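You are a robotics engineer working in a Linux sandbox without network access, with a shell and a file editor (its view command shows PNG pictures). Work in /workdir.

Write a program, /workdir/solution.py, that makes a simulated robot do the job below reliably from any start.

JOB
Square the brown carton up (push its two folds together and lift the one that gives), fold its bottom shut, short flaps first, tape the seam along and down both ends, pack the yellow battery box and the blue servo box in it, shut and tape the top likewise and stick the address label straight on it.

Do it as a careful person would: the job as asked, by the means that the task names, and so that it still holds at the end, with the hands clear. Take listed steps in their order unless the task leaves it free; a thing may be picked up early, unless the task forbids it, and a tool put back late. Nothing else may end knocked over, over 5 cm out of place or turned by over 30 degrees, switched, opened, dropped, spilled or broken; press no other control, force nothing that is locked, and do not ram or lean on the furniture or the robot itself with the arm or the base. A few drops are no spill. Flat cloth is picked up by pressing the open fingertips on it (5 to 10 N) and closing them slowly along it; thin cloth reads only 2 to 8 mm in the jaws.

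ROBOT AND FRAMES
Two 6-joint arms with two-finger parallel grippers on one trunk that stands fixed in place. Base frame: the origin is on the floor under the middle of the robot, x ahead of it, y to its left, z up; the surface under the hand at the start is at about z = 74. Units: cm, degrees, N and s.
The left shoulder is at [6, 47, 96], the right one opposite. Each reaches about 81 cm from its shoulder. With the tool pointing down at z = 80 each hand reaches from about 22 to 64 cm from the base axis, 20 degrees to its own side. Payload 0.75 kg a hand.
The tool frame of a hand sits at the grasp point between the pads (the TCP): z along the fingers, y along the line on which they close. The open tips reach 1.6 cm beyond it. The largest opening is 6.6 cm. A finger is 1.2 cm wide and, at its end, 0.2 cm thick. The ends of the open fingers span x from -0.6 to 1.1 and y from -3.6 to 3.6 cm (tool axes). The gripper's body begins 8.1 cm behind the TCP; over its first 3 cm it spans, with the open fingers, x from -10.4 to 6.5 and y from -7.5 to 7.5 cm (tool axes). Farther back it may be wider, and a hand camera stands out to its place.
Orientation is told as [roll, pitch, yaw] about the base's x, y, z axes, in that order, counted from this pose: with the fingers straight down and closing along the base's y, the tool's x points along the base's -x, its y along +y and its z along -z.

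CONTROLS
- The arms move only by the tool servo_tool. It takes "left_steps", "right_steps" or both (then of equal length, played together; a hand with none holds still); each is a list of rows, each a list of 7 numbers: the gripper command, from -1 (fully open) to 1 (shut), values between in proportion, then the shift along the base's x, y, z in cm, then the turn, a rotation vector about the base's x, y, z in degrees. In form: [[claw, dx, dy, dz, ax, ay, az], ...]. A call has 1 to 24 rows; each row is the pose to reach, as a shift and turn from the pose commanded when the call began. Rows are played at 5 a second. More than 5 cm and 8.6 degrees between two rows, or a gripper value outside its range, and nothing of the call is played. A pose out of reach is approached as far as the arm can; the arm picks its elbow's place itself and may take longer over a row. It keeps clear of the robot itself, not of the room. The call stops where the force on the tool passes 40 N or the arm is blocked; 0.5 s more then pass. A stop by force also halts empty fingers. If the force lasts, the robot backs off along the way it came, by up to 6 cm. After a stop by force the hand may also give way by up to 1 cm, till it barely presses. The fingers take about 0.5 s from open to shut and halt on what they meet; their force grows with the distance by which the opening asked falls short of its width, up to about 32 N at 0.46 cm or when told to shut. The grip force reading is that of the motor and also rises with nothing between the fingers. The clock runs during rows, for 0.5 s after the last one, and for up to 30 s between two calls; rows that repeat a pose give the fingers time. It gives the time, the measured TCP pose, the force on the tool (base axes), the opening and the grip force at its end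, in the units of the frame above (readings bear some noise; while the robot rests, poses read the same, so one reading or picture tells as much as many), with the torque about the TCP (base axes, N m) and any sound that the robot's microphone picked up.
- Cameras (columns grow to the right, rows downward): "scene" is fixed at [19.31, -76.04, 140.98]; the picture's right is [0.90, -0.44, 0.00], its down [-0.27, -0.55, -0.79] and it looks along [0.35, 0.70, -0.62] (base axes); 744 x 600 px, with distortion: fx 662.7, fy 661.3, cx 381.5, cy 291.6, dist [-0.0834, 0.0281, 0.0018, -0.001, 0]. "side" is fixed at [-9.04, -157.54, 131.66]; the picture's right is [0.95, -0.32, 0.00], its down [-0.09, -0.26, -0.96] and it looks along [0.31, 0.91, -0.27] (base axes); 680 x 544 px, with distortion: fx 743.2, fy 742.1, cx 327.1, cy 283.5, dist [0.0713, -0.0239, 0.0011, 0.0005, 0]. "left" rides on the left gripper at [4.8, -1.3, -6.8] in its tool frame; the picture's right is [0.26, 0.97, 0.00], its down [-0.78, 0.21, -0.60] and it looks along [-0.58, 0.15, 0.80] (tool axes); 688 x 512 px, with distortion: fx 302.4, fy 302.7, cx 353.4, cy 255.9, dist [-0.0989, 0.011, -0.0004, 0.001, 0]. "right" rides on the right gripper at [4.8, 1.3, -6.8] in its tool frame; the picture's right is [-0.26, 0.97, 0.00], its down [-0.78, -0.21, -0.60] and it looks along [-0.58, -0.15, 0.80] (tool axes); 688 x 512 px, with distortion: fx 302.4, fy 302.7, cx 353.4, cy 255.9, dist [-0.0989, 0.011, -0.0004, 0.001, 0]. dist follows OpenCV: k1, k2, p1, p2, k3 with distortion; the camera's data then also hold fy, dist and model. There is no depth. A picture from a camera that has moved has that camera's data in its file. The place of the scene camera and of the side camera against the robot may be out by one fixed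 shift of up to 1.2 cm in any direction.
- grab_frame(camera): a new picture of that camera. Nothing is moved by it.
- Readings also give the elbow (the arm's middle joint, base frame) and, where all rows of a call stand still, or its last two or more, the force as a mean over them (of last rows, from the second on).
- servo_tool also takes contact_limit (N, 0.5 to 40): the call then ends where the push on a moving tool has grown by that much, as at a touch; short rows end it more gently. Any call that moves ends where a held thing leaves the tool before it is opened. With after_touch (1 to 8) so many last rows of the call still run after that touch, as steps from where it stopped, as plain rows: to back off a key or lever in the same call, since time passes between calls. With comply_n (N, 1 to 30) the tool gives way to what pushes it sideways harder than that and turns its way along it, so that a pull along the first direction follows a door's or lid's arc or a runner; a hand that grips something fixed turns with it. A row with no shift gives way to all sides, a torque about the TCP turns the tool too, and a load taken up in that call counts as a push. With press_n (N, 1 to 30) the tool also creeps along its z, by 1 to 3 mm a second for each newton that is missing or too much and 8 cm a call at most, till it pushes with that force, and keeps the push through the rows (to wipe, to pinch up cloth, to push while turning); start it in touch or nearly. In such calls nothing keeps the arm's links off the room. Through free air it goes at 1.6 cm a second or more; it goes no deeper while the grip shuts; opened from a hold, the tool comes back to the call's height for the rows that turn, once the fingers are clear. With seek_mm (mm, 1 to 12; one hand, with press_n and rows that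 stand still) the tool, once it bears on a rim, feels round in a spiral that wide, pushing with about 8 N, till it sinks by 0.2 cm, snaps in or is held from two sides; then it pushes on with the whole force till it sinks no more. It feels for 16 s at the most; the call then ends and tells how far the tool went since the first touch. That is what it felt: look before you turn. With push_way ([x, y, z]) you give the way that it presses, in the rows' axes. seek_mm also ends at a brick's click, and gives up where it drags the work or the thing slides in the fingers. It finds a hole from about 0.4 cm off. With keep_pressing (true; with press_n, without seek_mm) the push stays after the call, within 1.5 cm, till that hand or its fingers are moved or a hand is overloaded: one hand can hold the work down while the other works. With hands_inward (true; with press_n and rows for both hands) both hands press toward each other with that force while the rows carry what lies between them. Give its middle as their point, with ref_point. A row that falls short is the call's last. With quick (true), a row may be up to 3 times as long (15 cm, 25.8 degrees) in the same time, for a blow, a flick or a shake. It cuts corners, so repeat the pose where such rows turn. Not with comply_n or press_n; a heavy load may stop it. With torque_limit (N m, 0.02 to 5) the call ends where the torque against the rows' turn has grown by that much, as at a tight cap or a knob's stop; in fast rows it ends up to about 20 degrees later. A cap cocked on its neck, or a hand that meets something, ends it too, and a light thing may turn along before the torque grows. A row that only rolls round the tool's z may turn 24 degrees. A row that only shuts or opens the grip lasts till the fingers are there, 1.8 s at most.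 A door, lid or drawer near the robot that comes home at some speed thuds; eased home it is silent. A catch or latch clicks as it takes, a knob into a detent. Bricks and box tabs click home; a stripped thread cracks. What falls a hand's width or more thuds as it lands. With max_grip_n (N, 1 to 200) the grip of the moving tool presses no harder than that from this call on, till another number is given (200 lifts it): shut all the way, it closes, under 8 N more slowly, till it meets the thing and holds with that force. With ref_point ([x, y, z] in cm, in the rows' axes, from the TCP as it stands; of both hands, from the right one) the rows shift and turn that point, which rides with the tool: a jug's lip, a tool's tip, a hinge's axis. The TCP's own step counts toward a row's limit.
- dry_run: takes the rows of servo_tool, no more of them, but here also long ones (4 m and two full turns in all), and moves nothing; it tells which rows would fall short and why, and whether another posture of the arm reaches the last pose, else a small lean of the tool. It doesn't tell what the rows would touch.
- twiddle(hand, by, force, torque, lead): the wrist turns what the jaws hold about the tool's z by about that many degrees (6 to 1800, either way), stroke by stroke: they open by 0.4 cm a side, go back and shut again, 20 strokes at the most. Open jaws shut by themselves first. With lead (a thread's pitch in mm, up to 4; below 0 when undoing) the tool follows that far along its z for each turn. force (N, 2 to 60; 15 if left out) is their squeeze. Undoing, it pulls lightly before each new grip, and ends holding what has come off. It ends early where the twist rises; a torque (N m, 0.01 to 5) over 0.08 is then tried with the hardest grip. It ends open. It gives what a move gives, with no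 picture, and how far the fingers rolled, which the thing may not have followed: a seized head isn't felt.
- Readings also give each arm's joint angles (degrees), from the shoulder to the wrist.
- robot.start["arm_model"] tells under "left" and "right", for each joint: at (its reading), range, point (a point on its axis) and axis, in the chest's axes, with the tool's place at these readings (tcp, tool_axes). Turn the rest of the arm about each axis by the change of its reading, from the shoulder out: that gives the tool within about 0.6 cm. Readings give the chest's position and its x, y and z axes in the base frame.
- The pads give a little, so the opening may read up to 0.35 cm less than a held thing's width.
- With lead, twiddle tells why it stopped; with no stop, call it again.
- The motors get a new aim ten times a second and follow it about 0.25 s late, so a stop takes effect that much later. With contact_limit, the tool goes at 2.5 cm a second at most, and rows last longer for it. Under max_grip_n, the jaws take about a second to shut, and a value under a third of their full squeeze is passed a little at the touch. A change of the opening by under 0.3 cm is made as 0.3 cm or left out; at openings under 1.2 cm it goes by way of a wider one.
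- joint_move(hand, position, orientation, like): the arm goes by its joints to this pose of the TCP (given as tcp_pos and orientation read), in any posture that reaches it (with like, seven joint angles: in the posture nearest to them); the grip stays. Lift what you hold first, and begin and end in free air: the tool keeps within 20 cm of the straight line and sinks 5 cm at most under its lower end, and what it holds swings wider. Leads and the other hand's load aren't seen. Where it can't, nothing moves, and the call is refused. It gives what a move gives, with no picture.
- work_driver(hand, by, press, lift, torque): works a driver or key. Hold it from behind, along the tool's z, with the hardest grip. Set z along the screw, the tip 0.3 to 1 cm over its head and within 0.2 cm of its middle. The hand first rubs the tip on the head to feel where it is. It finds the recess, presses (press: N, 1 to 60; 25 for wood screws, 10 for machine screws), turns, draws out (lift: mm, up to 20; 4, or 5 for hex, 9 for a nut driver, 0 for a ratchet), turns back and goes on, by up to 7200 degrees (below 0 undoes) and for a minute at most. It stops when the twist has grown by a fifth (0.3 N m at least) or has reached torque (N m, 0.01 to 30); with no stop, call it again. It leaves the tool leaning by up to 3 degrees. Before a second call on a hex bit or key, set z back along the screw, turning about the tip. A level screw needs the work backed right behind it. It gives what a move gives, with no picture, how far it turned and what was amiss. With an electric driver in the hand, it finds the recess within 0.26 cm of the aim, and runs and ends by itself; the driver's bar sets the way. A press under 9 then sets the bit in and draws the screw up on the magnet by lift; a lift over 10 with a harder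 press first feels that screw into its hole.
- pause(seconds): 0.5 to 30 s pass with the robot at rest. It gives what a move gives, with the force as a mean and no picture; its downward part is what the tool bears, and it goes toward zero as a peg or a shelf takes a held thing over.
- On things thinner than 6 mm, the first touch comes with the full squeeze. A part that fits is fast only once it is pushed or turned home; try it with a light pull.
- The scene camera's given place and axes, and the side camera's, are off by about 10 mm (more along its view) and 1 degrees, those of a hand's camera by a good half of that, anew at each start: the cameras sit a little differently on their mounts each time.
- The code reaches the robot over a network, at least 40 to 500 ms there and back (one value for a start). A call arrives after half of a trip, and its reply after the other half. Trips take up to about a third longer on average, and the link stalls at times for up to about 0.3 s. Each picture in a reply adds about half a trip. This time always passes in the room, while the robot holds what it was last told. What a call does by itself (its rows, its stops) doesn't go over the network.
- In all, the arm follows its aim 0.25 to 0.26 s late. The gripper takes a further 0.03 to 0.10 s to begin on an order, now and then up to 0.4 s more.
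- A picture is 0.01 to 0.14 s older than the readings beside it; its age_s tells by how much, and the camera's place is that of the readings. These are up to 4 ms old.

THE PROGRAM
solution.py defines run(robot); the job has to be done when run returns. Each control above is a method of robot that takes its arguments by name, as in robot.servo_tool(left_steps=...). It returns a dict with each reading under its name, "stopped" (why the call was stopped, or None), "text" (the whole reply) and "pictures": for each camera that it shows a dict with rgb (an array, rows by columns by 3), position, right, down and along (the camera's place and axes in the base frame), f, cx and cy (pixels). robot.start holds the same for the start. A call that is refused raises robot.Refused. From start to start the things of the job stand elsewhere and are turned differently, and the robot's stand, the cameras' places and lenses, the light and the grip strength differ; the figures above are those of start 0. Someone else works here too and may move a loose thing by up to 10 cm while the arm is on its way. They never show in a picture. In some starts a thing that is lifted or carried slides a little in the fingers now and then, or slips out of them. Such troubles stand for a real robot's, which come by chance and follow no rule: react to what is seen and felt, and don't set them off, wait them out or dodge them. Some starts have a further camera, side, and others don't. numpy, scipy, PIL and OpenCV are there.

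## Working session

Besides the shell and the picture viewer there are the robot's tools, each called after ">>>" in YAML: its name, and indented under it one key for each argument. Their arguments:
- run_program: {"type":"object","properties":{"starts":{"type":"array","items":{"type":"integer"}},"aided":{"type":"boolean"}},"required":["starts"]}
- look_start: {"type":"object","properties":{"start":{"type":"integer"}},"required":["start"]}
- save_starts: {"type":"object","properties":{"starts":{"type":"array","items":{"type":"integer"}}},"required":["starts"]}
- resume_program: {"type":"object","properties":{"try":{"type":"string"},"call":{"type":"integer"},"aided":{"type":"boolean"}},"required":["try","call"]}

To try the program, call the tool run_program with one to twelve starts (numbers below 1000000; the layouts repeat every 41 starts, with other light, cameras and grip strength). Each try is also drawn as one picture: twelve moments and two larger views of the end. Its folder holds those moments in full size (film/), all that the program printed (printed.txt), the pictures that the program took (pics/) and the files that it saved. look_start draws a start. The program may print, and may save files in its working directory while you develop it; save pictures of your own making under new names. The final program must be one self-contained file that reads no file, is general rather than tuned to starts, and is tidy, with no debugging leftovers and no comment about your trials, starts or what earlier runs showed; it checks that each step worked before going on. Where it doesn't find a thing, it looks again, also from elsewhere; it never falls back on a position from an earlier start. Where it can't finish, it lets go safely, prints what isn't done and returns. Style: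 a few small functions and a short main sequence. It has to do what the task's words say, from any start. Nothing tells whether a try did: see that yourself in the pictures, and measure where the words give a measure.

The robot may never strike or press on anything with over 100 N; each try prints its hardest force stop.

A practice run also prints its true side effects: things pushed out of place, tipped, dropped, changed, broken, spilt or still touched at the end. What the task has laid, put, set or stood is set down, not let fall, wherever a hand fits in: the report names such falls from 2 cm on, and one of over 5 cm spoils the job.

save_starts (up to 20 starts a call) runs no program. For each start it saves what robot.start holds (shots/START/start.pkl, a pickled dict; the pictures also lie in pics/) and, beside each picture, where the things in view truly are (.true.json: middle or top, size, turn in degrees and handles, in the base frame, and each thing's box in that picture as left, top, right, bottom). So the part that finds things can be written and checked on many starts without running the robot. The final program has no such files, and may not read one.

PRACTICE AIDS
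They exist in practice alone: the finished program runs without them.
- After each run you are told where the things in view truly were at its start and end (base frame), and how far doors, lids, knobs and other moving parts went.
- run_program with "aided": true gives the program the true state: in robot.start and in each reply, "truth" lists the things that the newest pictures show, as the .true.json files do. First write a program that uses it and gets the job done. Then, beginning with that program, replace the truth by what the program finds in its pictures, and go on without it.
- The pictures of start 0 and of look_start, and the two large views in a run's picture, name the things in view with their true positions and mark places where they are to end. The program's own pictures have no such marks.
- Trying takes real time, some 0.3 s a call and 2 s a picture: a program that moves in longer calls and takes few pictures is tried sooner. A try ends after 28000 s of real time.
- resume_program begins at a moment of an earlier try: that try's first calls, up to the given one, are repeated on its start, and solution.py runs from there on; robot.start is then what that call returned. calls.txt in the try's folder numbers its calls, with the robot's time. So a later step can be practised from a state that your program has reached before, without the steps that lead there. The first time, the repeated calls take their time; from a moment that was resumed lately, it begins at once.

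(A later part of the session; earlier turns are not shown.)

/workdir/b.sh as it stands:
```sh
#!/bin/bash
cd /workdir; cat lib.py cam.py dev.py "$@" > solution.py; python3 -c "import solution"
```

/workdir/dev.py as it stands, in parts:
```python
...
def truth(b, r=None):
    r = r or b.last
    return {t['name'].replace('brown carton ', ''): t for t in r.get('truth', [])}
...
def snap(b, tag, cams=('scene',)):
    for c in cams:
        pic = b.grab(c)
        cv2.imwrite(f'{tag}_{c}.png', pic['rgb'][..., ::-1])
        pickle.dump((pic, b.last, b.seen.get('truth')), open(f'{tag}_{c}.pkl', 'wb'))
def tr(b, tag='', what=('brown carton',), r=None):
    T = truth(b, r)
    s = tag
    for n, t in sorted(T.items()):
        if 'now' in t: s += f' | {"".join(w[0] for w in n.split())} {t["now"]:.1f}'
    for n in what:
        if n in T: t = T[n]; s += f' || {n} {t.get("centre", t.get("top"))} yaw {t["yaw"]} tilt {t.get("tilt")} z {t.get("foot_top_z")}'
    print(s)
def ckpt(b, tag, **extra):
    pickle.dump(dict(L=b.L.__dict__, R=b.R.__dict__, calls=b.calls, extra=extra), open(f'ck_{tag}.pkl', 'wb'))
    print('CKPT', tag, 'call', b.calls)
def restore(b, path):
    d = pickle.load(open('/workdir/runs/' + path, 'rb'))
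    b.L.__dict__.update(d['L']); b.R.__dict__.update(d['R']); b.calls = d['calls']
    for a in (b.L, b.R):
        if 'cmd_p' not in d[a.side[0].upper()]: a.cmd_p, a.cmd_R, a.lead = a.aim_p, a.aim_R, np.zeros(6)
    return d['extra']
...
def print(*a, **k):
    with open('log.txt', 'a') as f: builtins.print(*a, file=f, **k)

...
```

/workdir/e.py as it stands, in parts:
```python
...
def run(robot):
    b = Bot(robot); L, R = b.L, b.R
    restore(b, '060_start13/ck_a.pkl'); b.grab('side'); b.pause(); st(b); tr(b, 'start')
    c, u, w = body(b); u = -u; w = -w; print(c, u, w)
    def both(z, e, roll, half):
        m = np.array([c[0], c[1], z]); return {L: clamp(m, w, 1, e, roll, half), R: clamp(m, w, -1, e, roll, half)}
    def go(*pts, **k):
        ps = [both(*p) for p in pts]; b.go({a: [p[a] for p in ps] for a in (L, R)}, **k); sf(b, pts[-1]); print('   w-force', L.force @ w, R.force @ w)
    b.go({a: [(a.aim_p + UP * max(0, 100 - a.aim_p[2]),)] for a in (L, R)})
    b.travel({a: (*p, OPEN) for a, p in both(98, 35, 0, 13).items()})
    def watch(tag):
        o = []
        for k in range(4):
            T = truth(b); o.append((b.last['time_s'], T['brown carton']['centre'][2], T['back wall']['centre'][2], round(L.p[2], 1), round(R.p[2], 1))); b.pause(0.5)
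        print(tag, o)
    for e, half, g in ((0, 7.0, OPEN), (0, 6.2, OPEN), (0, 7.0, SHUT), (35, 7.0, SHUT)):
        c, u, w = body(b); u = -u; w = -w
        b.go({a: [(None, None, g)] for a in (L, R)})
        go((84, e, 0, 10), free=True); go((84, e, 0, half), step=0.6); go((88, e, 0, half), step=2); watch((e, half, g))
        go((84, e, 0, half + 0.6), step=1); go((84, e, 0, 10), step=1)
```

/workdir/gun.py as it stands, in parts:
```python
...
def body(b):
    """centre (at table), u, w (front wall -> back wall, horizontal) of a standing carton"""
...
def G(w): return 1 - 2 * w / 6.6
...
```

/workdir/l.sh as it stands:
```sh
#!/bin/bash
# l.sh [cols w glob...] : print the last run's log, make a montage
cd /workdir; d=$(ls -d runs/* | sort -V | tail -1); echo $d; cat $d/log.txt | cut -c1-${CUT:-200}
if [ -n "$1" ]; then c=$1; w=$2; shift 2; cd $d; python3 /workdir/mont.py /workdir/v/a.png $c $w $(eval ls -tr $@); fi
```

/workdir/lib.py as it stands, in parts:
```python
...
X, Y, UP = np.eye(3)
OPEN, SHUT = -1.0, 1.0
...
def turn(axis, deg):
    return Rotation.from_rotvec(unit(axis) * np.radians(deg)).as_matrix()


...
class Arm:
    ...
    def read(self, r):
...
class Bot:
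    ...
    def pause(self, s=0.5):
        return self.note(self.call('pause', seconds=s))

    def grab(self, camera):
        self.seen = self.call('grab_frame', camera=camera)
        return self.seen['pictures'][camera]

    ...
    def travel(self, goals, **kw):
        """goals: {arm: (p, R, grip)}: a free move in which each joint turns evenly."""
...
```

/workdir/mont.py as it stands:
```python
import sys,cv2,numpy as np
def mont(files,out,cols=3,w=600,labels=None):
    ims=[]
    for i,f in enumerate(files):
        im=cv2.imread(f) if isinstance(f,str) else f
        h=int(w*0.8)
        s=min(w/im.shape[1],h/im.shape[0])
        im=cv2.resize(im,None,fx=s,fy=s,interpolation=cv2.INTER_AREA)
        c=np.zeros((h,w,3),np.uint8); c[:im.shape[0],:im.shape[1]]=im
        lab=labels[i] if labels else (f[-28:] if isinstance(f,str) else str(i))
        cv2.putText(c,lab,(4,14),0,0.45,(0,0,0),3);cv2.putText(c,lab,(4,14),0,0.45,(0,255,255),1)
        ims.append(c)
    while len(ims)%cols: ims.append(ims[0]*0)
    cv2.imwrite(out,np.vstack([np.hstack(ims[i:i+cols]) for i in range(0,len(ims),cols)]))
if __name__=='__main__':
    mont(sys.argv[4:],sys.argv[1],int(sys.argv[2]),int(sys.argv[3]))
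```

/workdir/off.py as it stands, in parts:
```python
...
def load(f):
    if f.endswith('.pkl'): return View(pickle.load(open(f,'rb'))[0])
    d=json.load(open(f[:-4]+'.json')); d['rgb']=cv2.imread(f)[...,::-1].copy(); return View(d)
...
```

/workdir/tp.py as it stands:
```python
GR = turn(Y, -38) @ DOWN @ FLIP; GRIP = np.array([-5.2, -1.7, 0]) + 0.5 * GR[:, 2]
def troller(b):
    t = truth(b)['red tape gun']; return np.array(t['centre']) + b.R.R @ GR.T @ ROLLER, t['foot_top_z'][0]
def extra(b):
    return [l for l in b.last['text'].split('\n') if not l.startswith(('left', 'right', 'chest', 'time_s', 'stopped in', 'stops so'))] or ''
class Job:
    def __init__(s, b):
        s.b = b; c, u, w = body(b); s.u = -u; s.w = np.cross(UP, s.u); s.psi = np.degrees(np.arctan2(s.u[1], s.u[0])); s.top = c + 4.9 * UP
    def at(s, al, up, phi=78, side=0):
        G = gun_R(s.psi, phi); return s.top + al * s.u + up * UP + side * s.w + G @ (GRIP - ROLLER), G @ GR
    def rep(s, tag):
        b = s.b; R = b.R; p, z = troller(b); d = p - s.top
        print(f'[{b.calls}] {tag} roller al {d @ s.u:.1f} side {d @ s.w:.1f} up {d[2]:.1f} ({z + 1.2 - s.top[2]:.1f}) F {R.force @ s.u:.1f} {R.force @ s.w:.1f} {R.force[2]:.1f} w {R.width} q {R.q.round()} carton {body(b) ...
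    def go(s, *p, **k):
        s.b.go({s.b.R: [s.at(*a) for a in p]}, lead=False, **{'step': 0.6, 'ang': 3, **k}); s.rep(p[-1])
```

>>> resume_program:
  try: "060_start13"
  call: 313
  aided: true

```text
start 13: the program ran to its end; ended at 699 s after 45 calls; force stops 1, the hardest at 40 N; side effects: none; picture: runs/068_start13/film.png
truly, at the start (base frame, cm): brown carton middle [37.1, 2.3, 74.2], turned -90.0 degrees; yellow battery box middle [39.3, 23.6, 75.7], turned -106.0 degrees; brown carton inside top [33.2, 2.3, 81.3], turned -90.0 degrees; blue servo box middle [30.3, 22.1, 75.4], turned 24.0 degrees; address label middle [51.9, 19.0, 81.5], turned -102.0 degrees; brown carton back bottom flap middle [29.0, -11.7, 75.1], turned to 0.0 degrees (shut 90.0, open 0.0); brown carton back wall middle [37.1, -11.7, 75.1], turned to 178.0 degrees (shut 90.0, open 0.0); brown carton right bottom flap middle [29.4, -14.7, 74.4], turned to -0.0 degrees (shut 90.0, open 0.0); brown carton front bottom flap middle [29.0, 2.3, 74.2], turned to 0.0 degrees (shut 90.0, open 0.0); brown carton left bottom flap middle [29.4, 5.3, 74.8], turned to 0.0 degrees (shut 90.0, open 0.0); brown carton right wall middle [37.2, -14.8, 74.4], turned to 2.0 degrees (shut 90.0, open 0.0); brown carton left wall middle [37.1, 5.3, 74.8], turned to 2.0 degrees (shut 90.0, open 0.0); brown carton back top flap middle [45.3, -11.7, 75.1], turned to 0.0 degrees (shut 90.0, open 0.0); brown carton right top flap middle [44.9, -14.7, 74.4], turned to -0.0 degrees (shut 90.0, open 0.0); brown carton front top flap middle [45.3, 2.3, 74.2], turned to 0.0 degrees (shut 90.0, open 0.0); brown carton left top flap middle [44.9, 5.3, 74.8], turned to 0.0 degrees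 (shut 90.0, open 0.0)
truly, at the end (base frame, cm): brown carton middle [42.0, -4.3, 85.6], turned 169.0 degrees; yellow battery box middle [39.3, 23.6, 75.7], turned -106.0 degrees; brown carton inside top [40.6, -11.4, 89.6], turned 169.0 degrees; blue servo box middle [30.3, 22.1, 75.4], turned 24.0 degrees; address label middle [51.9, 19.0, 81.5], turned -102.0 degrees; brown carton back wall middle [38.5, -18.3, 85.6], turned to 92.8 degrees (shut 90.0, open 0.0); brown carton front top flap middle [42.0, -4.4, 77.5], turned to 0.3 degrees (shut 90.0, open 0.0); brown carton back top flap middle [38.5, -18.4, 77.5], turned to -1.6 degrees (shut 90.0, open 0.0); brown carton back bottom flap middle [39.2, -14.8, 90.2], turned to 90.4 degrees (shut 90.0, open 0.0); brown carton front bottom flap middle [41.3, -7.8, 90.2], turned to 90.0 degrees (shut 90.0, open 0.0); brown carton right bottom flap middle [33.7, -10.2, 89.4], turned to 96.6 degrees (shut 90.0, open 0.0); brown carton left bottom flap middle [46.8, -12.5, 89.6], turned to 94.0 degrees (shut 90.0, open 0.0); brown carton right wall middle [30.3, -9.3, 85.6], turned to 87.2 degrees (shut 90.0, open 0.0); brown carton right top flap middle [30.3, -9.3, 77.9], turned to 1.1 degrees (shut 90.0, open 0.0); brown carton left wall middle [50.2, -13.3, 85.6], turned to 87.2 degrees (shut 90.0, open 0.0); brown carton left top flap middle [49.8, -13.2, 77.9], turned to 8.1 degrees (shut 90.0, open 0.0)
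truly, parts that move: brown carton back bottom flap turns from 90 (shut) to 0 (open) degrees: 0 at the start, 0 to 90.5 on the way, 90.4 at the end; brown carton back wall turns from 90 (shut) to 0 (open) degrees: 178 at the start, 92.6 to 178 on the way, 92.8 at the end; brown carton right bottom flap turns from 90 (shut) to 0 (open) degrees: -0 at the start, -0 to 97.3 on the way, 96.6 at the end; brown carton front bottom flap turns from 90 (shut) to 0 (open) degrees: 0 at the start, 0 to 90.1 on the way, 90 at the end; brown carton left bottom flap turns from 90 (shut) to 0 (open) degrees: 0 at the start, 0 to 94.1 on the way, 94 at the end; brown carton right wall turns from 90 (shut) to 0 (open) degrees: 2 at the start, 2 to 87.4 on the way, 87.2 at the end; brown carton left wall turns from 90 (shut) to 0 (open) degrees: 2 at the start, 2 to 87.4 on the way, 87.2 at the end; brown carton back top flap turns from 90 (shut) to 0 (open) degrees: 0 at the start, -1.7 to 0 on the way, -1.6 at the end
```

```bash
cd /workdir; CUT=260 ./l.sh | grep -v w-force | tail -24 | grep -v ', 10)'
```

```text
[337] (84, 0, 0, 6.8) stopped in row 3 (left hand): the force on the too L[42.41 -1.22 84.55] F[ 8. -2. -3.] R[ 37.22 -19.87  86.74] F[ 4.  0. -8.] ang [87.2, 87.2] [42.1, -4.0, 85.5] 165.0 tilt 80
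REACH right 1 5 [ 36.34 -20.89  85.74] [ 0.27  0.96 -0.01] [  15.34   38.53  136.6   120.8    87.13 -175.2 ]
STOP 338 out of reach ['right hand out of reach, approached as far as the arm can: row 4 (row 4: joint 6 at its end (1 is at the shoulder); short by 1.0 cm and 1.0 degrees)']
REACH right 0 1 [ 35.78 -21.28  85.93] [ 0.26  0.97 -0.01] [  14.54   38.02  137.61  119.35   87.48 -175.15]
REACH right 0 1 [ 36.64 -22.25  84.25] [0.26 0.97 0.  ] [  12.06   42.23  135.01  117.09   88.74 -177.54]
STOP 340 out of reach ['right hand out of reach, approached as far as the arm can: row 1 (row 1: joint 6 at its end (1 is at the shoulder); short by 1.9 cm and 1.0 degrees)']
REACH right 0 6 [ 36.14 -21.38  85.12] [ 0.25  0.97 -0.01] [  14.09   39.86  136.27  118.76   87.69 -175.27]
[341] (84, 0, 0, 7.0)  L[43.57 -1.6  85.17] F[-8. 32. 12.] R[ 37.9  -20.27  84.11] F[-16. -29.  17.] ang [87.2, 87.2] [42.4, -4.4, 85.6] 167.0 tilt 90
[342] (88, 0, 0, 7.0)  L[43.16 -1.42 85.88] F[12.  4. -9.] R[ 37.93 -19.91  87.74] F[  2. -10.  -5.] ang [87.2, 87.2] [42.2, -3.9, 86.2] 168.0 tilt 78
(0, 7.0, 1.0) [(674.7, 86.2, 89.1, np.float64(85.9), np.float64(87.7)), (676.1, 86.2, 89.2, np.float64(85.8), np.float64(87.8)), (677.5, 86.2, 89.2, np.float64(85.9), np.float64(87.8)), (678.9, 86.2, 89.2, np.float64(85.9), np.float64(87.8))]
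REACH right 4 5 [ 37.26 -19.93  84.25] [ 0.26  0.97 -0.  ] [  16.56   42.4   132.68  121.53   87.43 -175.82]
[347] (84, 0, 0, 7.6)  L[43.15 -1.64 85.13] F[-9. 14.  9.] R[ 37.82 -20.33  84.07] F[-7. -8.  9.] ang [87.2, 87.2] [42.0, -4.4, 85.7] 168.0 tilt 90
REACH right 0 3 [ 37.05 -20.71  84.25] [ 0.26  0.97 -0.  ] [  15.11   42.33  133.5   120.1    87.91 -176.4 ]
STOP 348 out of reach ['right hand out of reach, approached as far as the arm can: row 2 (row 2: joint 6 at its end (1 is at the shoulder); short by 0.8 cm and 1.0 degrees)']
REACH right 0 1 [ 37.27 -20.73  83.84] [ 0.26  0.96 -0.  ] [  15.03   43.22  132.89  120.27   87.99 -175.45]
[351] (84, 35, 0, 7.0)  L[42.69 -2.39 85.07] F[-7. 15.  3.] R[ 38.43 -20.45  84.55] F[ -7. -12.   3.] ang [87.2, 87.2] [42.0, -4.3, 85.6] 169.0 tilt 89
[352] (88, 35, 0, 7.0)  L[42.83 -2.36 88.25] F[ 0.  8. -5.] R[ 38.64 -20.27  88.7 ] F[-2. -8. -5.] ang [87.2, 87.2] [42.0, -4.3, 85.6] 170.0 tilt 84
(35, 7.0, 1.0) [(690.1, 85.6, 87.0, np.float64(88.2), np.float64(88.7)), (691.5, 85.6, 87.0, np.float64(88.3), np.float64(88.8)), (693.0, 85.6, 87.0, np.float64(88.4), np.float64(88.8)), (694.3, 85.6, 87.0, np.float64(88.4), np.float64(88.8))]
[357] (84, 35, 0, 7.6)  L[42.38 -2.25 85.35] F[ 2. -2.  2.] R[ 37.96 -20.53  84.84] F[2. 2. 2.] ang [87.2, 87.2] [42.0, -4.3, 85.6] 169.0 tilt 90
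```

```bash
cd /workdir; CUT=230 ./l.sh | grep -v 'w-force\|REACH' | head -24 | grep -v ', 10)' | tail -15; python3 - <<'E'
import pickle
d=pickle.load(open('/workdir/shots/13/start.pkl','rb'))
print([k for k in d]); print(d['text'][:300])
E
```

```text
STOP 320 out of reach ['right hand out of reach, approached as far as the arm can: row 7 (row 7: joint 6 at its end (1 is at the shoulder); short by 1.7 cm and 4.0 degrees)']
STOP 321 out of reach ['right hand out of reach, approached as far as the arm can: row 4 (row 4: joint 6 at its end (1 is at the shoulder); short by 0.6 cm and 1.0 degrees)']
[321] (84, 0, 0, 7.0)  L[38.94 -1.27 83.62] F[-7.  6.  5.] R[ 34.99 -20.78  85.22] F[-4. -2.  5.] ang [87.4, 87.4] [39.0, -4.5, 85.6] 166.0 tilt 90
[322] (88, 0, 0, 7.0)  L[39.92 -1.29 84.91] F[  7.  12. -11.] R[ 36.06 -20.16  87.85] F[  3. -16.  -3.] ang [87.4, 87.4] [40.0, -4.2, 86.7] 166.0 tilt 84
(0, 7.0, -1.0) [(645.8, 86.7, 88.3, np.float64(84.9), np.float64(87.8)), (647.2, 86.8, 88.4, np.float64(85.0), np.float64(88.0)), (648.6, 86.9, 88.4, np.float64(85.0), np.float64(88.0)), (650.0, 86.9, 88.4, np.float64(85.1), np.fl
STOP 327 out of reach ['right hand out of reach, approached as far as the arm can: row 4 (row 4: joint 6 at its end (1 is at the shoulder); short by 0.9 cm and 0.0 degrees)']
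[327] (84, 0, 0, 7.6)  L[40.2  -1.13 83.8 ] F[-6. 18.  5.] R[ 36.21 -20.31  85.48] F[ -5. -13.   6.] ang [87.4, 87.4] [40.3, -4.3, 85.8] 166.0 tilt 89
STOP 328 out of reach ['right hand out of reach, approached as far as the arm can: row 1 (row 1: joint 6 at its end (1 is at the shoulder); short by 0.9 cm and 0.0 degrees)']
STOP 330 out of reach ['right hand out of reach, approached as far as the arm can: row 1 (row 1: joint 6 at its end (1 is at the shoulder); short by 2.6 cm and 1.0 degrees)']
STOP 331 out of reach ['right hand out of reach, approached as far as the arm can: row 5 (row 5: joint 6 at its end (1 is at the shoulder); short by 0.4 cm and 1.0 degrees)']
[331] (84, 0, 0, 6.2)  L[42.1  -1.29 84.52] F[-6. 30. 11.] R[ 36.42 -20.17  84.34] F[-11. -22.  12.] ang [87.3, 87.3] [41.6, -4.4, 85.6] 163.0 tilt 90
[332] (88, 0, 0, 6.2)  L[42.27 -1.34 84.85] F[ 14.  24. -10.] R[ 37.17 -19.76  87.59] F[  5. -25.  -1.] ang [87.3, 87.3] [42.1, -3.9, 85.7] 164.0 tilt 77
(0, 6.2, -1.0) [(659.8, 85.7, 88.8, np.float64(84.8), np.float64(87.6)), (661.2, 85.7, 89.0, np.float64(84.8), np.float64(87.7)), (662.6, 85.7, 89.0, np.float64(84.8), np.float64(87.7)), (664.0, 85.7, 89.0, np.float64(84.8), np.fl
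STOP 337 stopped in row 3 (left hand): the force on the tool passed its limit at 40 N (the readings are from after the stop); the commanded pose is now the mea []
[337] (84, 0, 0, 6.8) stopped in row 3 (left hand): the force on the too L[42.41 -1.22 84.55] F[ 8. -2. -3.] R[ 37.22 -19.87  86.74] F[ 4.  0. -8.] ang [87.2, 87.2] [42.1, -4.0, 85.5] 165.0 tilt 80
['stopped', 'text', 'time_s', 'left_tcp_pos', 'left_orientation', 'left_force', 'left_ft_torque', 'left_width', 'left_grasp_force', 'left_joint angles', 'left_elbow', 'right_tcp_pos', 'right_orientation', 'right_force', 'right_ft_torque', 'right_width', 'right_grasp_force', 'right_joint angles', 'right_elbow', 'chest position', 'chest axes', 'pictures', 'arm_model']
time_s: 0.0
left_tcp_pos: [43.45, 41.52, 106.73]
left_orientation: [0.1, 0.6, -0.1]
left_force: [0.7, 0.3, 0.2]
left_ft_torque: [-0.02, -0.01, 0.03]
left_width: 6.6
left_grasp_force: 0.1
left_joint angles: [8.3, 4.1, 0.0, 83.5, 0.0, 93.0, 8.2]
left_elbow: [14.01, 45.78, 125.51]
right_tcp_pos: [28.27
```

```bash
cd /workdir; python3 - <<'E'
s=open('e.py').read()
i=s.index("    b.travel({a: (*p, OPEN)")
s=s[:i]+'''    def zs():
        T = truth(b); return np.array([T['brown carton']['centre'][2], T['back wall']['centre'][2], L.p[2], R.p[2]])
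    def q(*pts, **k):
        ps = [both(*p) for p in pts]; b.go({a: [p[a] for p in ps] for a in (L, R)}, **k)
    b.travel({a: (*p, OPEN) for a, p in both(98, 20, 30, 13).items()})
    for e, roll, z in ((10, 20, 85), (20, 20, 85), (30, 20, 85), (10, 90, 85), (20, 90, 85), (30, 90, 85), (10, 180, 87), (20, 180, 86), (30, 180, 85)):
        c, u, w = body(b); u = -u; w = -w
        q((z + 4, e, roll, 11), (z, e, roll, 10), free=True); q((z, e, roll, 7.3), step=0.6); z0 = zs(); f = (L.force @ w, R.force @ w)
        q((z + 3.5, e, roll, 7.3), step=1); z1 = zs(); b.pause(1.5); print(e, roll, np.round(f), 'dz', z1 - z0, zs() - z0)
        q((z, e, roll, 7.6), step=1); q((z, e, roll, 10), step=1)
'''
open('e.py','w').write(s)
E
./b.sh gun.py tp.py e.py
```

```text
(no output)
```

>>> resume_program:
  try: "060_start13"
  call: 313
  aided: true

```text
start 13: the program ran to its end; ended at 743 s after 59 calls; force stops 2, the hardest at 40 N; side effects: parcel is still touched; parcel front top is still touched; parcel back top is still touched; picture: runs/069_start13/film.png
truly, at the start (base frame, cm): brown carton middle [37.1, 2.3, 74.2], turned -90.0 degrees; yellow battery box middle [39.3, 23.6, 75.7], turned -106.0 degrees; brown carton inside top [33.2, 2.3, 81.3], turned -90.0 degrees; blue servo box middle [30.3, 22.1, 75.4], turned 24.0 degrees; address label middle [51.9, 19.0, 81.5], turned -102.0 degrees; brown carton back bottom flap middle [29.0, -11.7, 75.1], turned to 0.0 degrees (shut 90.0, open 0.0); brown carton back wall middle [37.1, -11.7, 75.1], turned to 178.0 degrees (shut 90.0, open 0.0); brown carton right bottom flap middle [29.4, -14.7, 74.4], turned to -0.0 degrees (shut 90.0, open 0.0); brown carton front bottom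 flap middle [29.0, 2.3, 74.2], turned to 0.0 degrees (shut 90.0, open 0.0); brown carton left bottom flap middle [29.4, 5.3, 74.8], turned to 0.0 degrees (shut 90.0, open 0.0); brown carton right wall middle [37.2, -14.8, 74.4], turned to 2.0 degrees (shut 90.0, open 0.0); brown carton left wall middle [37.1, 5.3, 74.8], turned to 2.0 degrees (shut 90.0, open 0.0); brown carton back top flap middle [45.3, -11.7, 75.1], turned to 0.0 degrees (shut 90.0, open 0.0); brown carton right top flap middle [44.9, -14.7, 74.4], turned to -0.0 degrees (shut 90.0, open 0.0); brown carton front top flap middle [45.3, 2.3, 74.2], turned to 0.0 degrees (shut 90.0, open 0.0); brown carton left top flap middle [44.9, 5.3, 74.8], turned to 0.0 degrees (shut 90.0, open 0.0)
truly, at the end (base frame, cm): brown carton middle [48.6, -8.1, 84.7], turned 129.0 degrees; yellow battery box middle [39.3, 23.6, 75.7], turned -106.0 degrees; brown carton inside top [55.7, -4.1, 85.0], turned 129.0 degrees; blue servo box middle [30.3, 22.1, 75.4], turned 24.0 degrees; address label middle [56.1, 16.2, 81.5], turned -78.0 degrees; brown carton front top flap middle [47.4, -15.9, 85.6], turned to -19.0 degrees (shut 90.0, open 0.0); brown carton front bottom flap middle [52.1, -3.5, 84.5], turned to 89.9 degrees (shut 90.0, open 0.0); brown carton right top flap middle [54.5, -14.3, 96.9], turned to -0.5 degrees (shut 90.0, open 0.0); brown carton right wall middle [54.6, -6.6, 95.8], turned to 87.3 degrees (shut 90.0, open 0.0); brown carton right bottom flap middle [55.1, -3.2, 91.8], turned to 94.7 degrees (shut 90.0, open 0.0); brown carton back wall middle [62.8, -7.8, 86.9], turned to 92.7 degrees (shut 90.0, open 0.0); brown carton left top flap middle [56.7, -16.9, 77.3], turned to 8.0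 degrees (shut 90.0, open 0.0); brown carton back bottom flap middle [59.2, -3.4, 85.9], turned to 90.3 degrees (shut 90.0, open 0.0); brown carton back top flap middle [63.9, -15.7, 88.0], turned to -18.8 degrees (shut 90.0, open 0.0); brown carton left bottom flap middle [56.2, -4.8, 78.7], turned to 92.4 degrees (shut 90.0, open 0.0); brown carton left wall middle [56.8, -9.3, 75.8], turned to 87.3 degrees (shut 90.0, open 0.0)
truly, parts that move: brown carton back bottom flap turns from 90 (shut) to 0 (open) degrees: 0 at the start, 0 to 90.5 on the way, 90.3 at the end; brown carton back wall turns from 90 (shut) to 0 (open) degrees: 178 at the start, 92.6 to 178 on the way, 92.7 at the end; brown carton right bottom flap turns from 90 (shut) to 0 (open) degrees: -0 at the start, -0 to 97.3 on the way, 94.7 at the end; brown carton front bottom flap turns from 90 (shut) to 0 (open) degrees: 0 at the start, 0 to 90.1 on the way, 89.9 at the end; brown carton left bottom flap turns from 90 (shut) to 0 (open) degrees: 0 at the start, 0 to 94.1 on the way, 92.4 at the end; brown carton right wall turns from 90 (shut) to 0 (open) degrees: 2 at the start, 2 to 87.4 on the way, 87.3 at the end; brown carton left wall turns from 90 (shut) to 0 (open) degrees: 2 at the start, 2 to 87.4 on the way, 87.3 at the end; brown carton back top flap turns from 90 (shut) to 0 (open) degrees: 0 at the start, -18.8 to 2.7 on the way, -18.8 at the end
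```

```bash
cd /workdir; CUT=200 ./l.sh | tail -n +6
```

```text
[ 37.1  -10.85  85.6 ] [ 0.98 -0.22 -0.  ] [ 0.22  0.98 -0.  ]
10 20 [ 20. -21.] dz [1.7  3.6  1.69 3.55] [1.7  3.6  1.77 3.6 ]
20 20 [ 17. -17.] dz [0.   0.7  2.54 3.46] [0.   0.6  2.64 3.52]
30 20 [ 19. -18.] dz [-0.2   1.    2.7   3.97] [-0.2   1.1   2.83  4.08]
10 90 [ 24. -25.] dz [1.4  3.6  1.52 3.59] [1.5  3.7  1.63 3.71]
20 90 [ 30. -28.] dz [-0.1   2.8   0.17  3.96] [-0.1   2.7   0.16  3.97]
30 90 [ 34. -33.] dz [-0.3   5.3  -0.19  4.32] [-0.2   5.5  -0.1   4.52]
10 180 [ 9. -2.] dz [1.6  1.4  1.8  3.35] [1.7  1.4  1.85 3.39]
REACH left 6 9 [53.56  5.02 90.31] [-0.5  -0.8  -0.34] None
STOP 361 stopped in row 6 (left hand): the force on the tool passed its limit at 40 N (the readings are from after the stop); the commanded pose is now the mea []
REACH left 6 11 [49.37  1.75 87.02] [-0.44 -0.85 -0.3 ] [28.52 70.31 34.03 73.14 84.59 78.31]
STOP 362 stopped in row 8 (left hand): the force on the tool passed its limit at 40 N (the readings are from after the stop); the commanded pose is now the mea ['left hand out of reach, approached as 
REACH left 1 6 [48.13  0.37 89.06] [-0.48 -0.83 -0.28] [30.09 71.09 29.46 74.2  87.01 85.55]
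STOP 363 out of reach ['left hand out of reach, approached as far as the arm can: row 3 (row 3: joint 2 at its end (1 is at the shoulder); short by 0.9 cm and 2.0 degrees)']
20 180 [-0.  3.] dz [1.3  1.3  1.55 1.31] [1.4  1.4  1.64 1.42]
REACH left 0 7 [47.89  0.18 89.68] [-0.5  -0.82 -0.28] [30.39 72.69 24.86 73.7  88.8  91.76]
STOP 365 stopped in row 2 (left hand): the arm was blocked (hand on something outside); the commanded pose is now the measured one ['left hand out of reach, approached as far as the arm can: row 1 (ro
REACH left 0 9 [47.72  0.13 89.55] [-0.5  -0.83 -0.26] [30.4  71.98 27.43 75.12 88.32 92.59]
STOP 366 out of reach ['left hand out of reach, approached as far as the arm can: row 1 (row 1: joint 2 at its end (1 is at the shoulder); short by 0.6 cm and 0.0 degrees)']
REACH left 21 30 [ 42.26 -13.1   89.93] [ 0.87 -0.04 -0.5 ] None
REACH right 12 30 [51.28 -9.55 88.55] [-0.58  0.71 -0.4 ] None
STOP 367 out of reach ['left hand out of reach, approached as far as the arm can: row 13 (row 13: joint 4 at its end (1 is at the shoulder); short by 0.7 cm and 2.0 degrees)', 'right hand out of reach
REACH left 10 18 [ 44.53 -11.34  86.43] [ 0.86 -0.03 -0.52] None
REACH right 0 18 [ 52.54 -11.88  87.54] [-0.58  0.71 -0.41] None
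STOP 368 out of reach ['left hand out of reach, approached as far as the arm can: row 1 (row 1: joint 4 at its end (1 is at the shoulder); short by 1.1 cm and 4.0 degrees)', 'right hand out of reach, 
REACH left 9 16 [ 44.52 -11.48  88.6 ] [ 0.86 -0.01 -0.52] None
REACH right 0 16 [ 52.61 -11.84  87.79] [-0.58  0.7  -0.41] None
STOP 369 out of reach ['left hand out of reach, approached as far as the arm can: row 1 (row 1: joint 4 at its end (1 is at the shoulder); short by 1.0 cm and 5.0 degrees)', 'right hand out of reach, 
30 180 [-3. 20.] dz [0.2  0.2  0.28 0.34] [0.3  0.3  0.33 0.4 ]
REACH left 8 16 [ 44.52 -11.08  86.68] [ 0.85 -0.1  -0.52] [ 69.06  71.09  24.82 -58.14  63.61 -92.37]
REACH right 0 16 [ 52.72 -11.96  87.89] [-0.58  0.7  -0.42] None
STOP 371 out of reach ['left hand out of reach, approached as far as the arm can: row 1 (row 1: joint 4 at its end (1 is at the shoulder); short by 1.1 cm and 5.0 degrees)', 'right hand out of reach, 
REACH left 8 16 [ 43.39 -11.81  86.69] [ 0.85 -0.1  -0.52] [ 70.31  73.99  18.98 -57.24  66.25 -94.41]
REACH right 0 16 [ 52.91 -11.93  87.92] [-0.58  0.7  -0.42] None
STOP 372 out of reach ['left hand out of reach, approached as far as the arm can: row 1 (row 1: joint 4 at its end (1 is at the shoulder); short by 1.2 cm and 5.0 degrees)', 'right hand out of reach, 
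```

```bash
cd /workdir
cat > e.py <<'E'
A = 2.6
def clamp(m, w, sg, e, roll, half):
    z = -sg * w; x = turn(w, roll) @ -UP; R0 = np.column_stack([x, np.cross(z, x), z])
    R = turn(np.cross(UP, z), e) @ R0; s = A * np.sign(R0[2, 1])
    return m + sg * w * half + s * R0[:, 1] - R @ [0, s, 1.6], R
def run(robot):
    b = Bot(robot); L, R = b.L, b.R
    restore(b, '060_start13/ck_a.pkl'); b.grab('side'); b.pause()
    c, u, w = body(b); u = -u; w = -w
    off = {L: np.zeros(3), R: np.zeros(3)}
    def both(z, e, roll, half):
        m = np.array([c[0], c[1], z]); return {L: clamp(m, w, 1, e, roll, half), R: clamp(m, w, -1, e, roll, half)}
    def go(*pts, fix=False, **k):
        ps = [both(*p) for p in pts]; b.go({a: [(p[a][0] + off[a], p[a][1]) for p in ps] for a in (L, R)}, **k)
        if fix:
            for a in (L, R):
                d = ps[-1][a][0] - a.p; off[a] = off[a] + d - w * (d @ w)
        T = truth(b); t = T['brown carton']
        print(b.calls, np.round(pts[-1], 1), 'err', L.p - ps[-1][L][0], R.p - ps[-1][R][0], 'F', round(L.force @ w), round(R.force @ w), 'walls', t['centre'], T['back wall']['centre'], t['yaw'], t['tilt'])
    b.go({a: [(a.aim_p + UP * max(0, 100 - a.aim_p[2]),)] for a in (L, R)})
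    b.travel({a: (*p, G(2 * A - 0.4)) for a, p in both(98, 20, 90, 13).items()})
    go((85.3, 20, 90, 10), free=True); half = 8.6
    while half > 6.3:
        go((85.3, 20, 90, half), step=0.6)
        if (L.force - R.force) @ w / 2 > 9: break
        half -= 0.3
    go((88, 20, 90, half), step=1, fix=True); go((95, 0, 90, half), step=1.5, fix=True); snap(b, 'b', ['side'])
    go(*[(95, 0, r, half) for r in (120, 150, 180)], fix=True); snap(b, 'c', ['side'])
    go(*[(95, 0, r, half) for r in (210, 240, 270)], fix=True)
    go((90, 0, 270, half), (84, 22, 270, half), step=1.5, fix=True); snap(b, 'e', ['side'])
    go((79.2, 22, 270, half), step=0.7); snap(b, 'f', ['side']); go((79.2, 22, 270, 10.5), step=0.7); go((98, 22, 270, 13), free=True); tr(b, 'end'); ckpt(b, 'a')
E
./b.sh gun.py tp.py e.py
```

```text
(no output)
```

>>> resume_program:
  try: "060_start13"
  call: 313
  aided: true

```text
start 13: the program ran to its end; ended at 665 s after 21 calls; force stops 3, the hardest at 51 N; side effects: parcel back bottom is still touched; parcel does not stay where it was left; picture: runs/070_start13/film.png
truly, at the start (base frame, cm): brown carton middle [37.1, 2.3, 74.2], turned -90.0 degrees; yellow battery box middle [39.3, 23.6, 75.7], turned -106.0 degrees; brown carton inside top [33.2, 2.3, 81.3], turned -90.0 degrees; blue servo box middle [30.3, 22.1, 75.4], turned 24.0 degrees; address label middle [51.9, 19.0, 81.5], turned -102.0 degrees; brown carton back bottom flap middle [29.0, -11.7, 75.1], turned to 0.0 degrees (shut 90.0, open 0.0); brown carton back wall middle [37.1, -11.7, 75.1], turned to 178.0 degrees (shut 90.0, open 0.0); brown carton right bottom flap middle [29.4, -14.7, 74.4], turned to -0.0 degrees (shut 90.0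, open 0.0); brown carton front bottom flap middle [29.0, 2.3, 74.2], turned to 0.0 degrees (shut 90.0, open 0.0); brown carton left bottom flap middle [29.4, 5.3, 74.8], turned to 0.0 degrees (shut 90.0, open 0.0); brown carton right wall middle [37.2, -14.8, 74.4], turned to 2.0 degrees (shut 90.0, open 0.0); brown carton left wall middle [37.1, 5.3, 74.8], turned to 2.0 degrees (shut 90.0, open 0.0); brown carton back top flap middle [45.3, -11.7, 75.1], turned to 0.0 degrees (shut 90.0, open 0.0); brown carton right top flap middle [44.9, -14.7, 74.4], turned to -0.0 degrees (shut 90.0, open 0.0); brown carton front top flap middle [45.3, 2.3, 74.2], turned to 0.0 degrees (shut 90.0, open 0.0); brown carton left top flap middle [44.9, 5.3, 74.8], turned to 0.0 degrees (shut 90.0, open 0.0)
truly, at the end (base frame, cm): brown carton middle [37.2, -11.0, 91.6], turned 171.0 degrees; yellow battery box middle [39.3, 23.6, 75.7], turned -106.0 degrees; brown carton inside top [35.9, -19.1, 91.2], turned 171.0 degrees; blue servo box middle [30.3, 22.1, 75.4], turned 24.0 degrees; address label middle [51.9, 19.0, 81.5], turned -102.0 degrees; brown carton back bottom flap middle [34.7, -22.3, 89.8], turned to 90.5 degrees (shut 90.0, open 0.0); brown carton back wall middle [34.6, -23.0, 84.1], turned to 92.6 degrees (shut 90.0, open 0.0); brown carton right bottom flap middle [29.0, -18.0, 91.0], turned to 96.6 degrees (shut 90.0, open 0.0); brown carton front bottom flap middle [36.3, -16.4, 93.6], turned to 90.1 degrees (shut 90.0, open 0.0); brown carton left bottom flap middle [42.2, -20.0, 91.3], turned to 94.0 degrees (shut 90.0, open 0.0); brown carton front top flap middle [37.9, -6.9, 84.6], turned to 1.2 degrees (shut 90.0, open 0.0); brown carton right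 wall middle [25.9, -15.3, 87.9], turned to 87.4 degrees (shut 90.0, open 0.0); brown carton left wall middle [46.0, -18.7, 87.9], turned to 87.4 degrees (shut 90.0, open 0.0); brown carton back top flap middle [35.3, -18.9, 77.1], turned to -1.5 degrees (shut 90.0, open 0.0); brown carton right top flap middle [26.6, -11.3, 81.3], turned to 1.1 degrees (shut 90.0, open 0.0); brown carton left top flap middle [46.1, -14.6, 81.3], turned to 8.1 degrees (shut 90.0, open 0.0)
truly, parts that move: brown carton back bottom flap turns from 90 (shut) to 0 (open) degrees: 0 at the start, 0 to 90.5 on the way, 90.5 at the end; brown carton back wall turns from 90 (shut) to 0 (open) degrees: 178 at the start, 92.6 to 178 on the way, 92.6 at the end; brown carton right bottom flap turns from 90 (shut) to 0 (open) degrees: -0 at the start, -0 to 97.3 on the way, 96.6 at the end; brown carton front bottom flap turns from 90 (shut) to 0 (open) degrees: 0 at the start, 0 to 90.1 on the way, 90.1 at the end; brown carton left bottom flap turns from 90 (shut) to 0 (open) degrees: 0 at the start, 0 to 94.1 on the way, 94 at the end; brown carton right wall turns from 90 (shut) to 0 (open) degrees: 2 at the start, 2 to 87.4 on the way, 87.4 at the end; brown carton left wall turns from 90 (shut) to 0 (open) degrees: 2 at the start, 2 to 87.4 on the way, 87.4 at the end; brown carton back top flap turns from 90 (shut) to 0 (open) degrees: 0 at the start, -5.5 to 0 on the way, -1.5 at the end
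```

```bash
cd /workdir; CUT=220 ./l.sh
```

```text
runs/070_start13
318 [85.3 20.  90.  10. ] err [-0.34  0.13  0.02] [ 0.07 -0.06  0.22] F 4 -3 walls [39.0, -3.9, 85.6] [35.2, -17.8, 85.6] 167.0 90
319 [85.3 20.  90.   8.6] err [-0.02  0.02 -0.01] [-0.03  0.1  -0.15] F 5 -4 walls [39.0, -3.9, 85.6] [35.2, -17.8, 85.6] 167.0 90
320 [85.3 20.  90.   8.3] err [-0.02  0.03  0.01] [-0.    0.01 -0.13] F 5 -3 walls [39.0, -3.9, 85.6] [35.2, -17.8, 85.6] 167.0 90
321 [85.3 20.  90.   8. ] err [ 0.03  0.01 -0.  ] [-0.01 -0.02 -0.21] F 6 -5 walls [38.9, -4.1, 85.6] [35.2, -18.0, 85.6] 168.0 90
322 [85.3 20.  90.   7.7] err [ 0.22  0.26 -0.07] [ 0.07 -0.27 -0.26] F 10 -9 walls [38.9, -4.1, 85.6] [35.5, -18.1, 85.9] 169.0 89
323 [88.  20.  90.   7.7] err [ 0.34  0.28 -0.97] [ 0.02 -0.17 -0.19] F 0 -1 walls [39.0, -4.2, 85.6] [35.6, -18.2, 86.3] 169.0 87
324 [95.   0.  90.   7.7] err [-0.03  0.05  0.35] [-0.16 -0.07 -0.21] F -4 -2 walls [38.9, -4.5, 85.6] [35.5, -18.5, 85.6] 169.0 90
326 [ 95.    0.  180.    7.7] err [-0.11 -0.08 -0.24] [0.39 0.04 0.5 ] F 1 0 walls [38.9, -4.5, 85.6] [35.5, -18.5, 85.6] 169.0 90
328 [ 95.    0.  270.    7.7] err [ 0.05 -0.23  0.74] [-0.61  0.17 -0.56] F 2 0 walls [38.9, -4.5, 85.6] [35.5, -18.5, 85.6] 169.0 90
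STOP 329 stopped in row 8 (right hand): the force on the tool passed its limit at 51 N (the readings are from after the stop); the commanded pose is now the me []
329 [ 84.   22.  270.    7.7] err [ 0.18 -0.54  6.01] [0.32 1.52 8.06] F 2 1 walls [39.0, -4.1, 85.6] [35.7, -18.0, 85.6] 169.0 90
STOP 331 stopped in row 6 (right hand): the force on the tool passed its limit at 40 N (the readings are from after the stop); the commanded pose is now the me []
331 [ 79.2  22.  270.    7.7] err [ 0.38 -0.48  9.65] [ 0.44  1.58 12.75] F 1 -2 walls [39.1, -4.0, 85.6] [35.7, -18.0, 85.6] 169.0 90
STOP 333 stopped in row 7 (right hand): the force on the tool passed its limit at 41 N (the readings are from after the stop); the commanded pose is now the me []
333 [ 79.2  22.  270.   10.5] err [-0.22 -3.26  9.67] [ 1.03  4.22 12.75] F 2 -3 walls [39.1, -4.0, 85.6] [35.7, -18.0, 85.6] 169.0 90
334 [ 98  22 270  13] err [-0.34  0.08 -6.27] [ 0.39 -0.07 -7.61] F -3 1 walls [37.2, -10.9, 91.6] [34.6, -22.9, 84.1] 171.0 121
end | bbf 90.5 | btf -1.5 | bw 92.6 | fbf 90.1 | ftf 1.2 | lbf 94.0 | ltf 8.1 | lw 87.4 | rbf 96.7 | rtf 1.1 | rw 87.4 || brown carton [37.2, -10.9, 91.6] yaw 171.0 tilt 121 z [87.6, 95.6]
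CKPT a call 334
```

```bash
cd /workdir; sed -i 's|@ w / 2 > 9: break|@ w / 2 > 15.5: break|; s/half = 8.6$/half = 8.0/' e.py; ./b.sh gun.py tp.py e.py
```

```text
(no output)
```

>>> resume_program:
  try: "060_start13"
  call: 313
  aided: true

```text
start 13: the program ran to its end; ended at 669 s after 21 calls; force stops 1, the hardest at 42 N; side effects: parcel back is still touched; parcel back top is still touched; picture: runs/071_start13/film.png
truly, at the start (base frame, cm): brown carton middle [37.1, 2.3, 74.2], turned -90.0 degrees; yellow battery box middle [39.3, 23.6, 75.7], turned -106.0 degrees; brown carton inside top [33.2, 2.3, 81.3], turned -90.0 degrees; blue servo box middle [30.3, 22.1, 75.4], turned 24.0 degrees; address label middle [51.9, 19.0, 81.5], turned -102.0 degrees; brown carton back bottom flap middle [29.0, -11.7, 75.1], turned to 0.0 degrees (shut 90.0, open 0.0); brown carton back wall middle [37.1, -11.7, 75.1], turned to 178.0 degrees (shut 90.0, open 0.0); brown carton right bottom flap middle [29.4, -14.7, 74.4], turned to -0.0 degrees (shut 90.0, open 0.0); brown carton front bottom flap middle [29.0, 2.3, 74.2], turned to 0.0 degrees (shut 90.0, open 0.0); brown carton left bottom flap middle [29.4, 5.3, 74.8], turned to 0.0 degrees (shut 90.0, open 0.0); brown carton right wall middle [37.2, -14.8, 74.4], turned to 2.0 degrees (shut 90.0, open 0.0); brown carton left wall middle [37.1, 5.3, 74.8], turned to 2.0 degrees (shut 90.0, open 0.0); brown carton back top flap middle [45.3, -11.7, 75.1], turned to 0.0 degrees (shut 90.0, open 0.0); brown carton right top flap middle [44.9, -14.7, 74.4], turned to -0.0 degrees (shut 90.0, open 0.0); brown carton front top flap middle [45.3, 2.3, 74.2], turned to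 0.0 degrees (shut 90.0, open 0.0); brown carton left top flap middle [44.9, 5.3, 74.8], turned to 0.0 degrees (shut 90.0, open 0.0)
truly, at the end (base frame, cm): brown carton middle [35.6, -8.7, 95.8], turned -13.0 degrees; yellow battery box middle [39.3, 23.6, 75.7], turned -106.0 degrees; brown carton inside top [33.9, -15.7, 91.9], turned -13.0 degrees; blue servo box middle [30.3, 22.1, 75.4], turned 24.0 degrees; address label middle [51.9, 19.0, 81.5], turned -102.0 degrees; brown carton back wall middle [32.9, -22.8, 95.9], turned to 92.7 degrees (shut 90.0, open 0.0); brown carton back top flap middle [32.9, -23.0, 104.0], turned to -4.5 degrees (shut 90.0, open 0.0); brown carton back bottom flap middle [33.7, -19.4, 91.3], turned to 90.4 degrees (shut 90.0, open 0.0); brown carton right bottom flap middle [40.7, -17.4, 91.9], turned to 94.6 degrees (shut 90.0, open 0.0); brown carton right wall middle [44.2, -18.0, 95.8], turned to 87.3 degrees (shut 90.0, open 0.0); brown carton front top flap middle [35.6, -8.7, 103.9], turned to 1.5 degrees (shut 90.0, open 0.0); brown carton right top flap middle [44.1, -18.0, 103.6], turned to 1.1 degrees (shut 90.0, open 0.0); brown carton left bottom flap middle [27.8, -14.1, 91.8], turned to 91.4 degrees (shut 90.0, open 0.0); brown carton left wall middle [24.3, -13.5, 95.9], turned to 87.3 degrees (shut 90.0, open 0.0); brown carton left top flap middle [24.9, -13.5, 103.6], turned to 8.1 degrees (shut 90.0, open 0.0); brown carton front bottom flap middle [34.7, -12.2, 91.3], turned to 90.1 degrees (shut 90.0, open 0.0)
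truly, parts that move: brown carton back bottom flap turns from 90 (shut) to 0 (open) degrees: 0 at the start, 0 to 90.5 on the way, 90.4 at the end; brown carton back wall turns from 90 (shut) to 0 (open) degrees: 178 at the start, 92.6 to 178 on the way, 92.7 at the end; brown carton right bottom flap turns from 90 (shut) to 0 (open) degrees: -0 at the start, -0 to 97.3 on the way, 94.6 at the end; brown carton front bottom flap turns from 90 (shut) to 0 (open) degrees: 0 at the start, 0 to 90.1 on the way, 90.1 at the end; brown carton left bottom flap turns from 90 (shut) to 0 (open) degrees: 0 at the start, 0 to 94.1 on the way, 91.4 at the end; brown carton right wall turns from 90 (shut) to 0 (open) degrees: 2 at the start, 2 to 87.4 on the way, 87.3 at the end; brown carton left wall turns from 90 (shut) to 0 (open) degrees: 2 at the start, 2 to 87.4 on the way, 87.3 at the end; brown carton back top flap turns from 90 (shut) to 0 (open) degrees: 0 at the start, -6 to 3 on the way, -4.5 at the end
```

```bash
cd /workdir; CUT=220 ./l.sh
```

```text
runs/071_start13
318 [85.3 20.  90.  10. ] err [-0.38  0.17 -0.11] [ 0.01 -0.1   0.16] F 4 -3 walls [39.0, -3.9, 85.6] [35.2, -17.8, 85.6] 167.0 90
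319 [85.3 20.  90.   8. ] err [ 0.08  0.11 -0.09] [ 0.    0.06 -0.15] F 6 -4 walls [38.9, -4.1, 85.6] [35.2, -17.9, 85.6] 167.0 90
320 [85.3 20.  90.   7.7] err [ 0.28  0.35 -0.18] [ 0.12 -0.16 -0.22] F 9 -9 walls [39.0, -4.0, 85.6] [35.8, -18.0, 86.1] 170.0 88
321 [85.3 20.  90.   7.4] err [ 0.7   0.58 -0.34] [ 0.15 -0.42 -0.26] F 13 -12 walls [39.2, -4.0, 85.6] [35.9, -18.0, 86.4] 169.0 87
322 [85.3 20.  90.   7.1] err [ 1.08  0.96 -0.4 ] [ 0.33 -0.64 -0.46] F 18 -17 walls [39.4, -4.0, 85.6] [36.1, -17.9, 86.9] 169.0 85
323 [88.  20.  90.   7.1] err [ 0.98  0.98 -1.54] [ 0.22 -0.37 -0.08] F 5 -6 walls [39.3, -4.1, 86.9] [35.9, -17.8, 89.6] 167.0 80
324 [95.   0.  90.   7.1] err [1.27 1.42 1.02] [ 0.17 -0.67 -0.37] F 14 -17 walls [39.3, -4.0, 96.3] [35.7, -17.9, 96.4] 168.0 90
326 [ 95.    0.  180.    7.1] err [ 0.65  1.81 -0.02] [-0.66 -0.3  -0.05] F 15 -16 walls [38.9, -4.0, 92.0] [36.2, -17.8, 95.1] 24.0 80
328 [ 95.    0.  270.    7.1] err [-0.75  1.45  1.09] [ 1.4  -1.31 -0.53] F 20 -21 walls [34.3, -4.3, 92.6] [36.8, -18.5, 93.3] 7.0 87
329 [ 84.   22.  270.    7.1] err [-0.13  1.03 -1.48] [-1.27  0.08  1.16] F 9 -9 walls [35.9, -4.3, 78.6] [33.7, -18.3, 81.2] -11.0 80
STOP 331 stopped in row 9 (right hand): the force on the tool passed its limit at 42 N (the readings are from after the stop); the commanded pose is now the me []
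331 [ 79.2  22.  270.    7.1] err [1.3  1.06 2.81] [-0.01 -0.45  1.23] F 0 -3 walls [37.2, -3.4, 78.7] [34.7, -17.5, 78.7] -13.0 90
333 [ 79.2  22.  270.   10.5] err [-0.74  0.23  0.56] [-0.09  0.03  0.51] F -2 -1 walls [37.0, -5.6, 83.2] [34.4, -18.9, 78.4] -14.0 110
334 [ 98  22 270  13] err [-0.21 -0.23  0.91] [-0.28  0.09 -0.05] F 0 1 walls [35.6, -8.6, 95.9] [33.0, -22.7, 95.9] -13.0 90
end | bbf 90.4 | btf -4.5 | bw 92.7 | fbf 90.1 | ftf 1.5 | lbf 91.4 | ltf 8.1 | lw 87.3 | rbf 94.6 | rtf 1.1 | rw 87.3 || brown carton [35.6, -8.6, 95.9] yaw -13.0 tilt 90 z [91.3, 100.5]
CKPT a call 334
```

```bash
cd /workdir
python3 - <<'E'
import cv2,numpy as np
a=cv2.imread('shots/13/pics/000_left.png'); print(a.shape)
b=cv2.imread('runs/066_start13/c_side.png'); c=cv2.imread('runs/071_start13/c_side.png')
s=cv2.imread('shots/0/pics/000_side.png')
f=lambda im,box,k: cv2.resize(np.clip(im[box[1]:box[3],box[0]:box[2]].astype(float)**0.7*6.5,0,255).astype(np.uint8),None,fx=k,fy=k,interpolation=cv2.INTER_CUBIC)
A=f(a,(100,150,600,512),1.4); S=f(s,(150,60,450,300),2.11)
h=min(A.shape[0],S.shape[0]); cv2.imwrite('v/a.png',np.hstack([A[:h],S[:h]]))
E
```

```text
(512, 688, 3)
```

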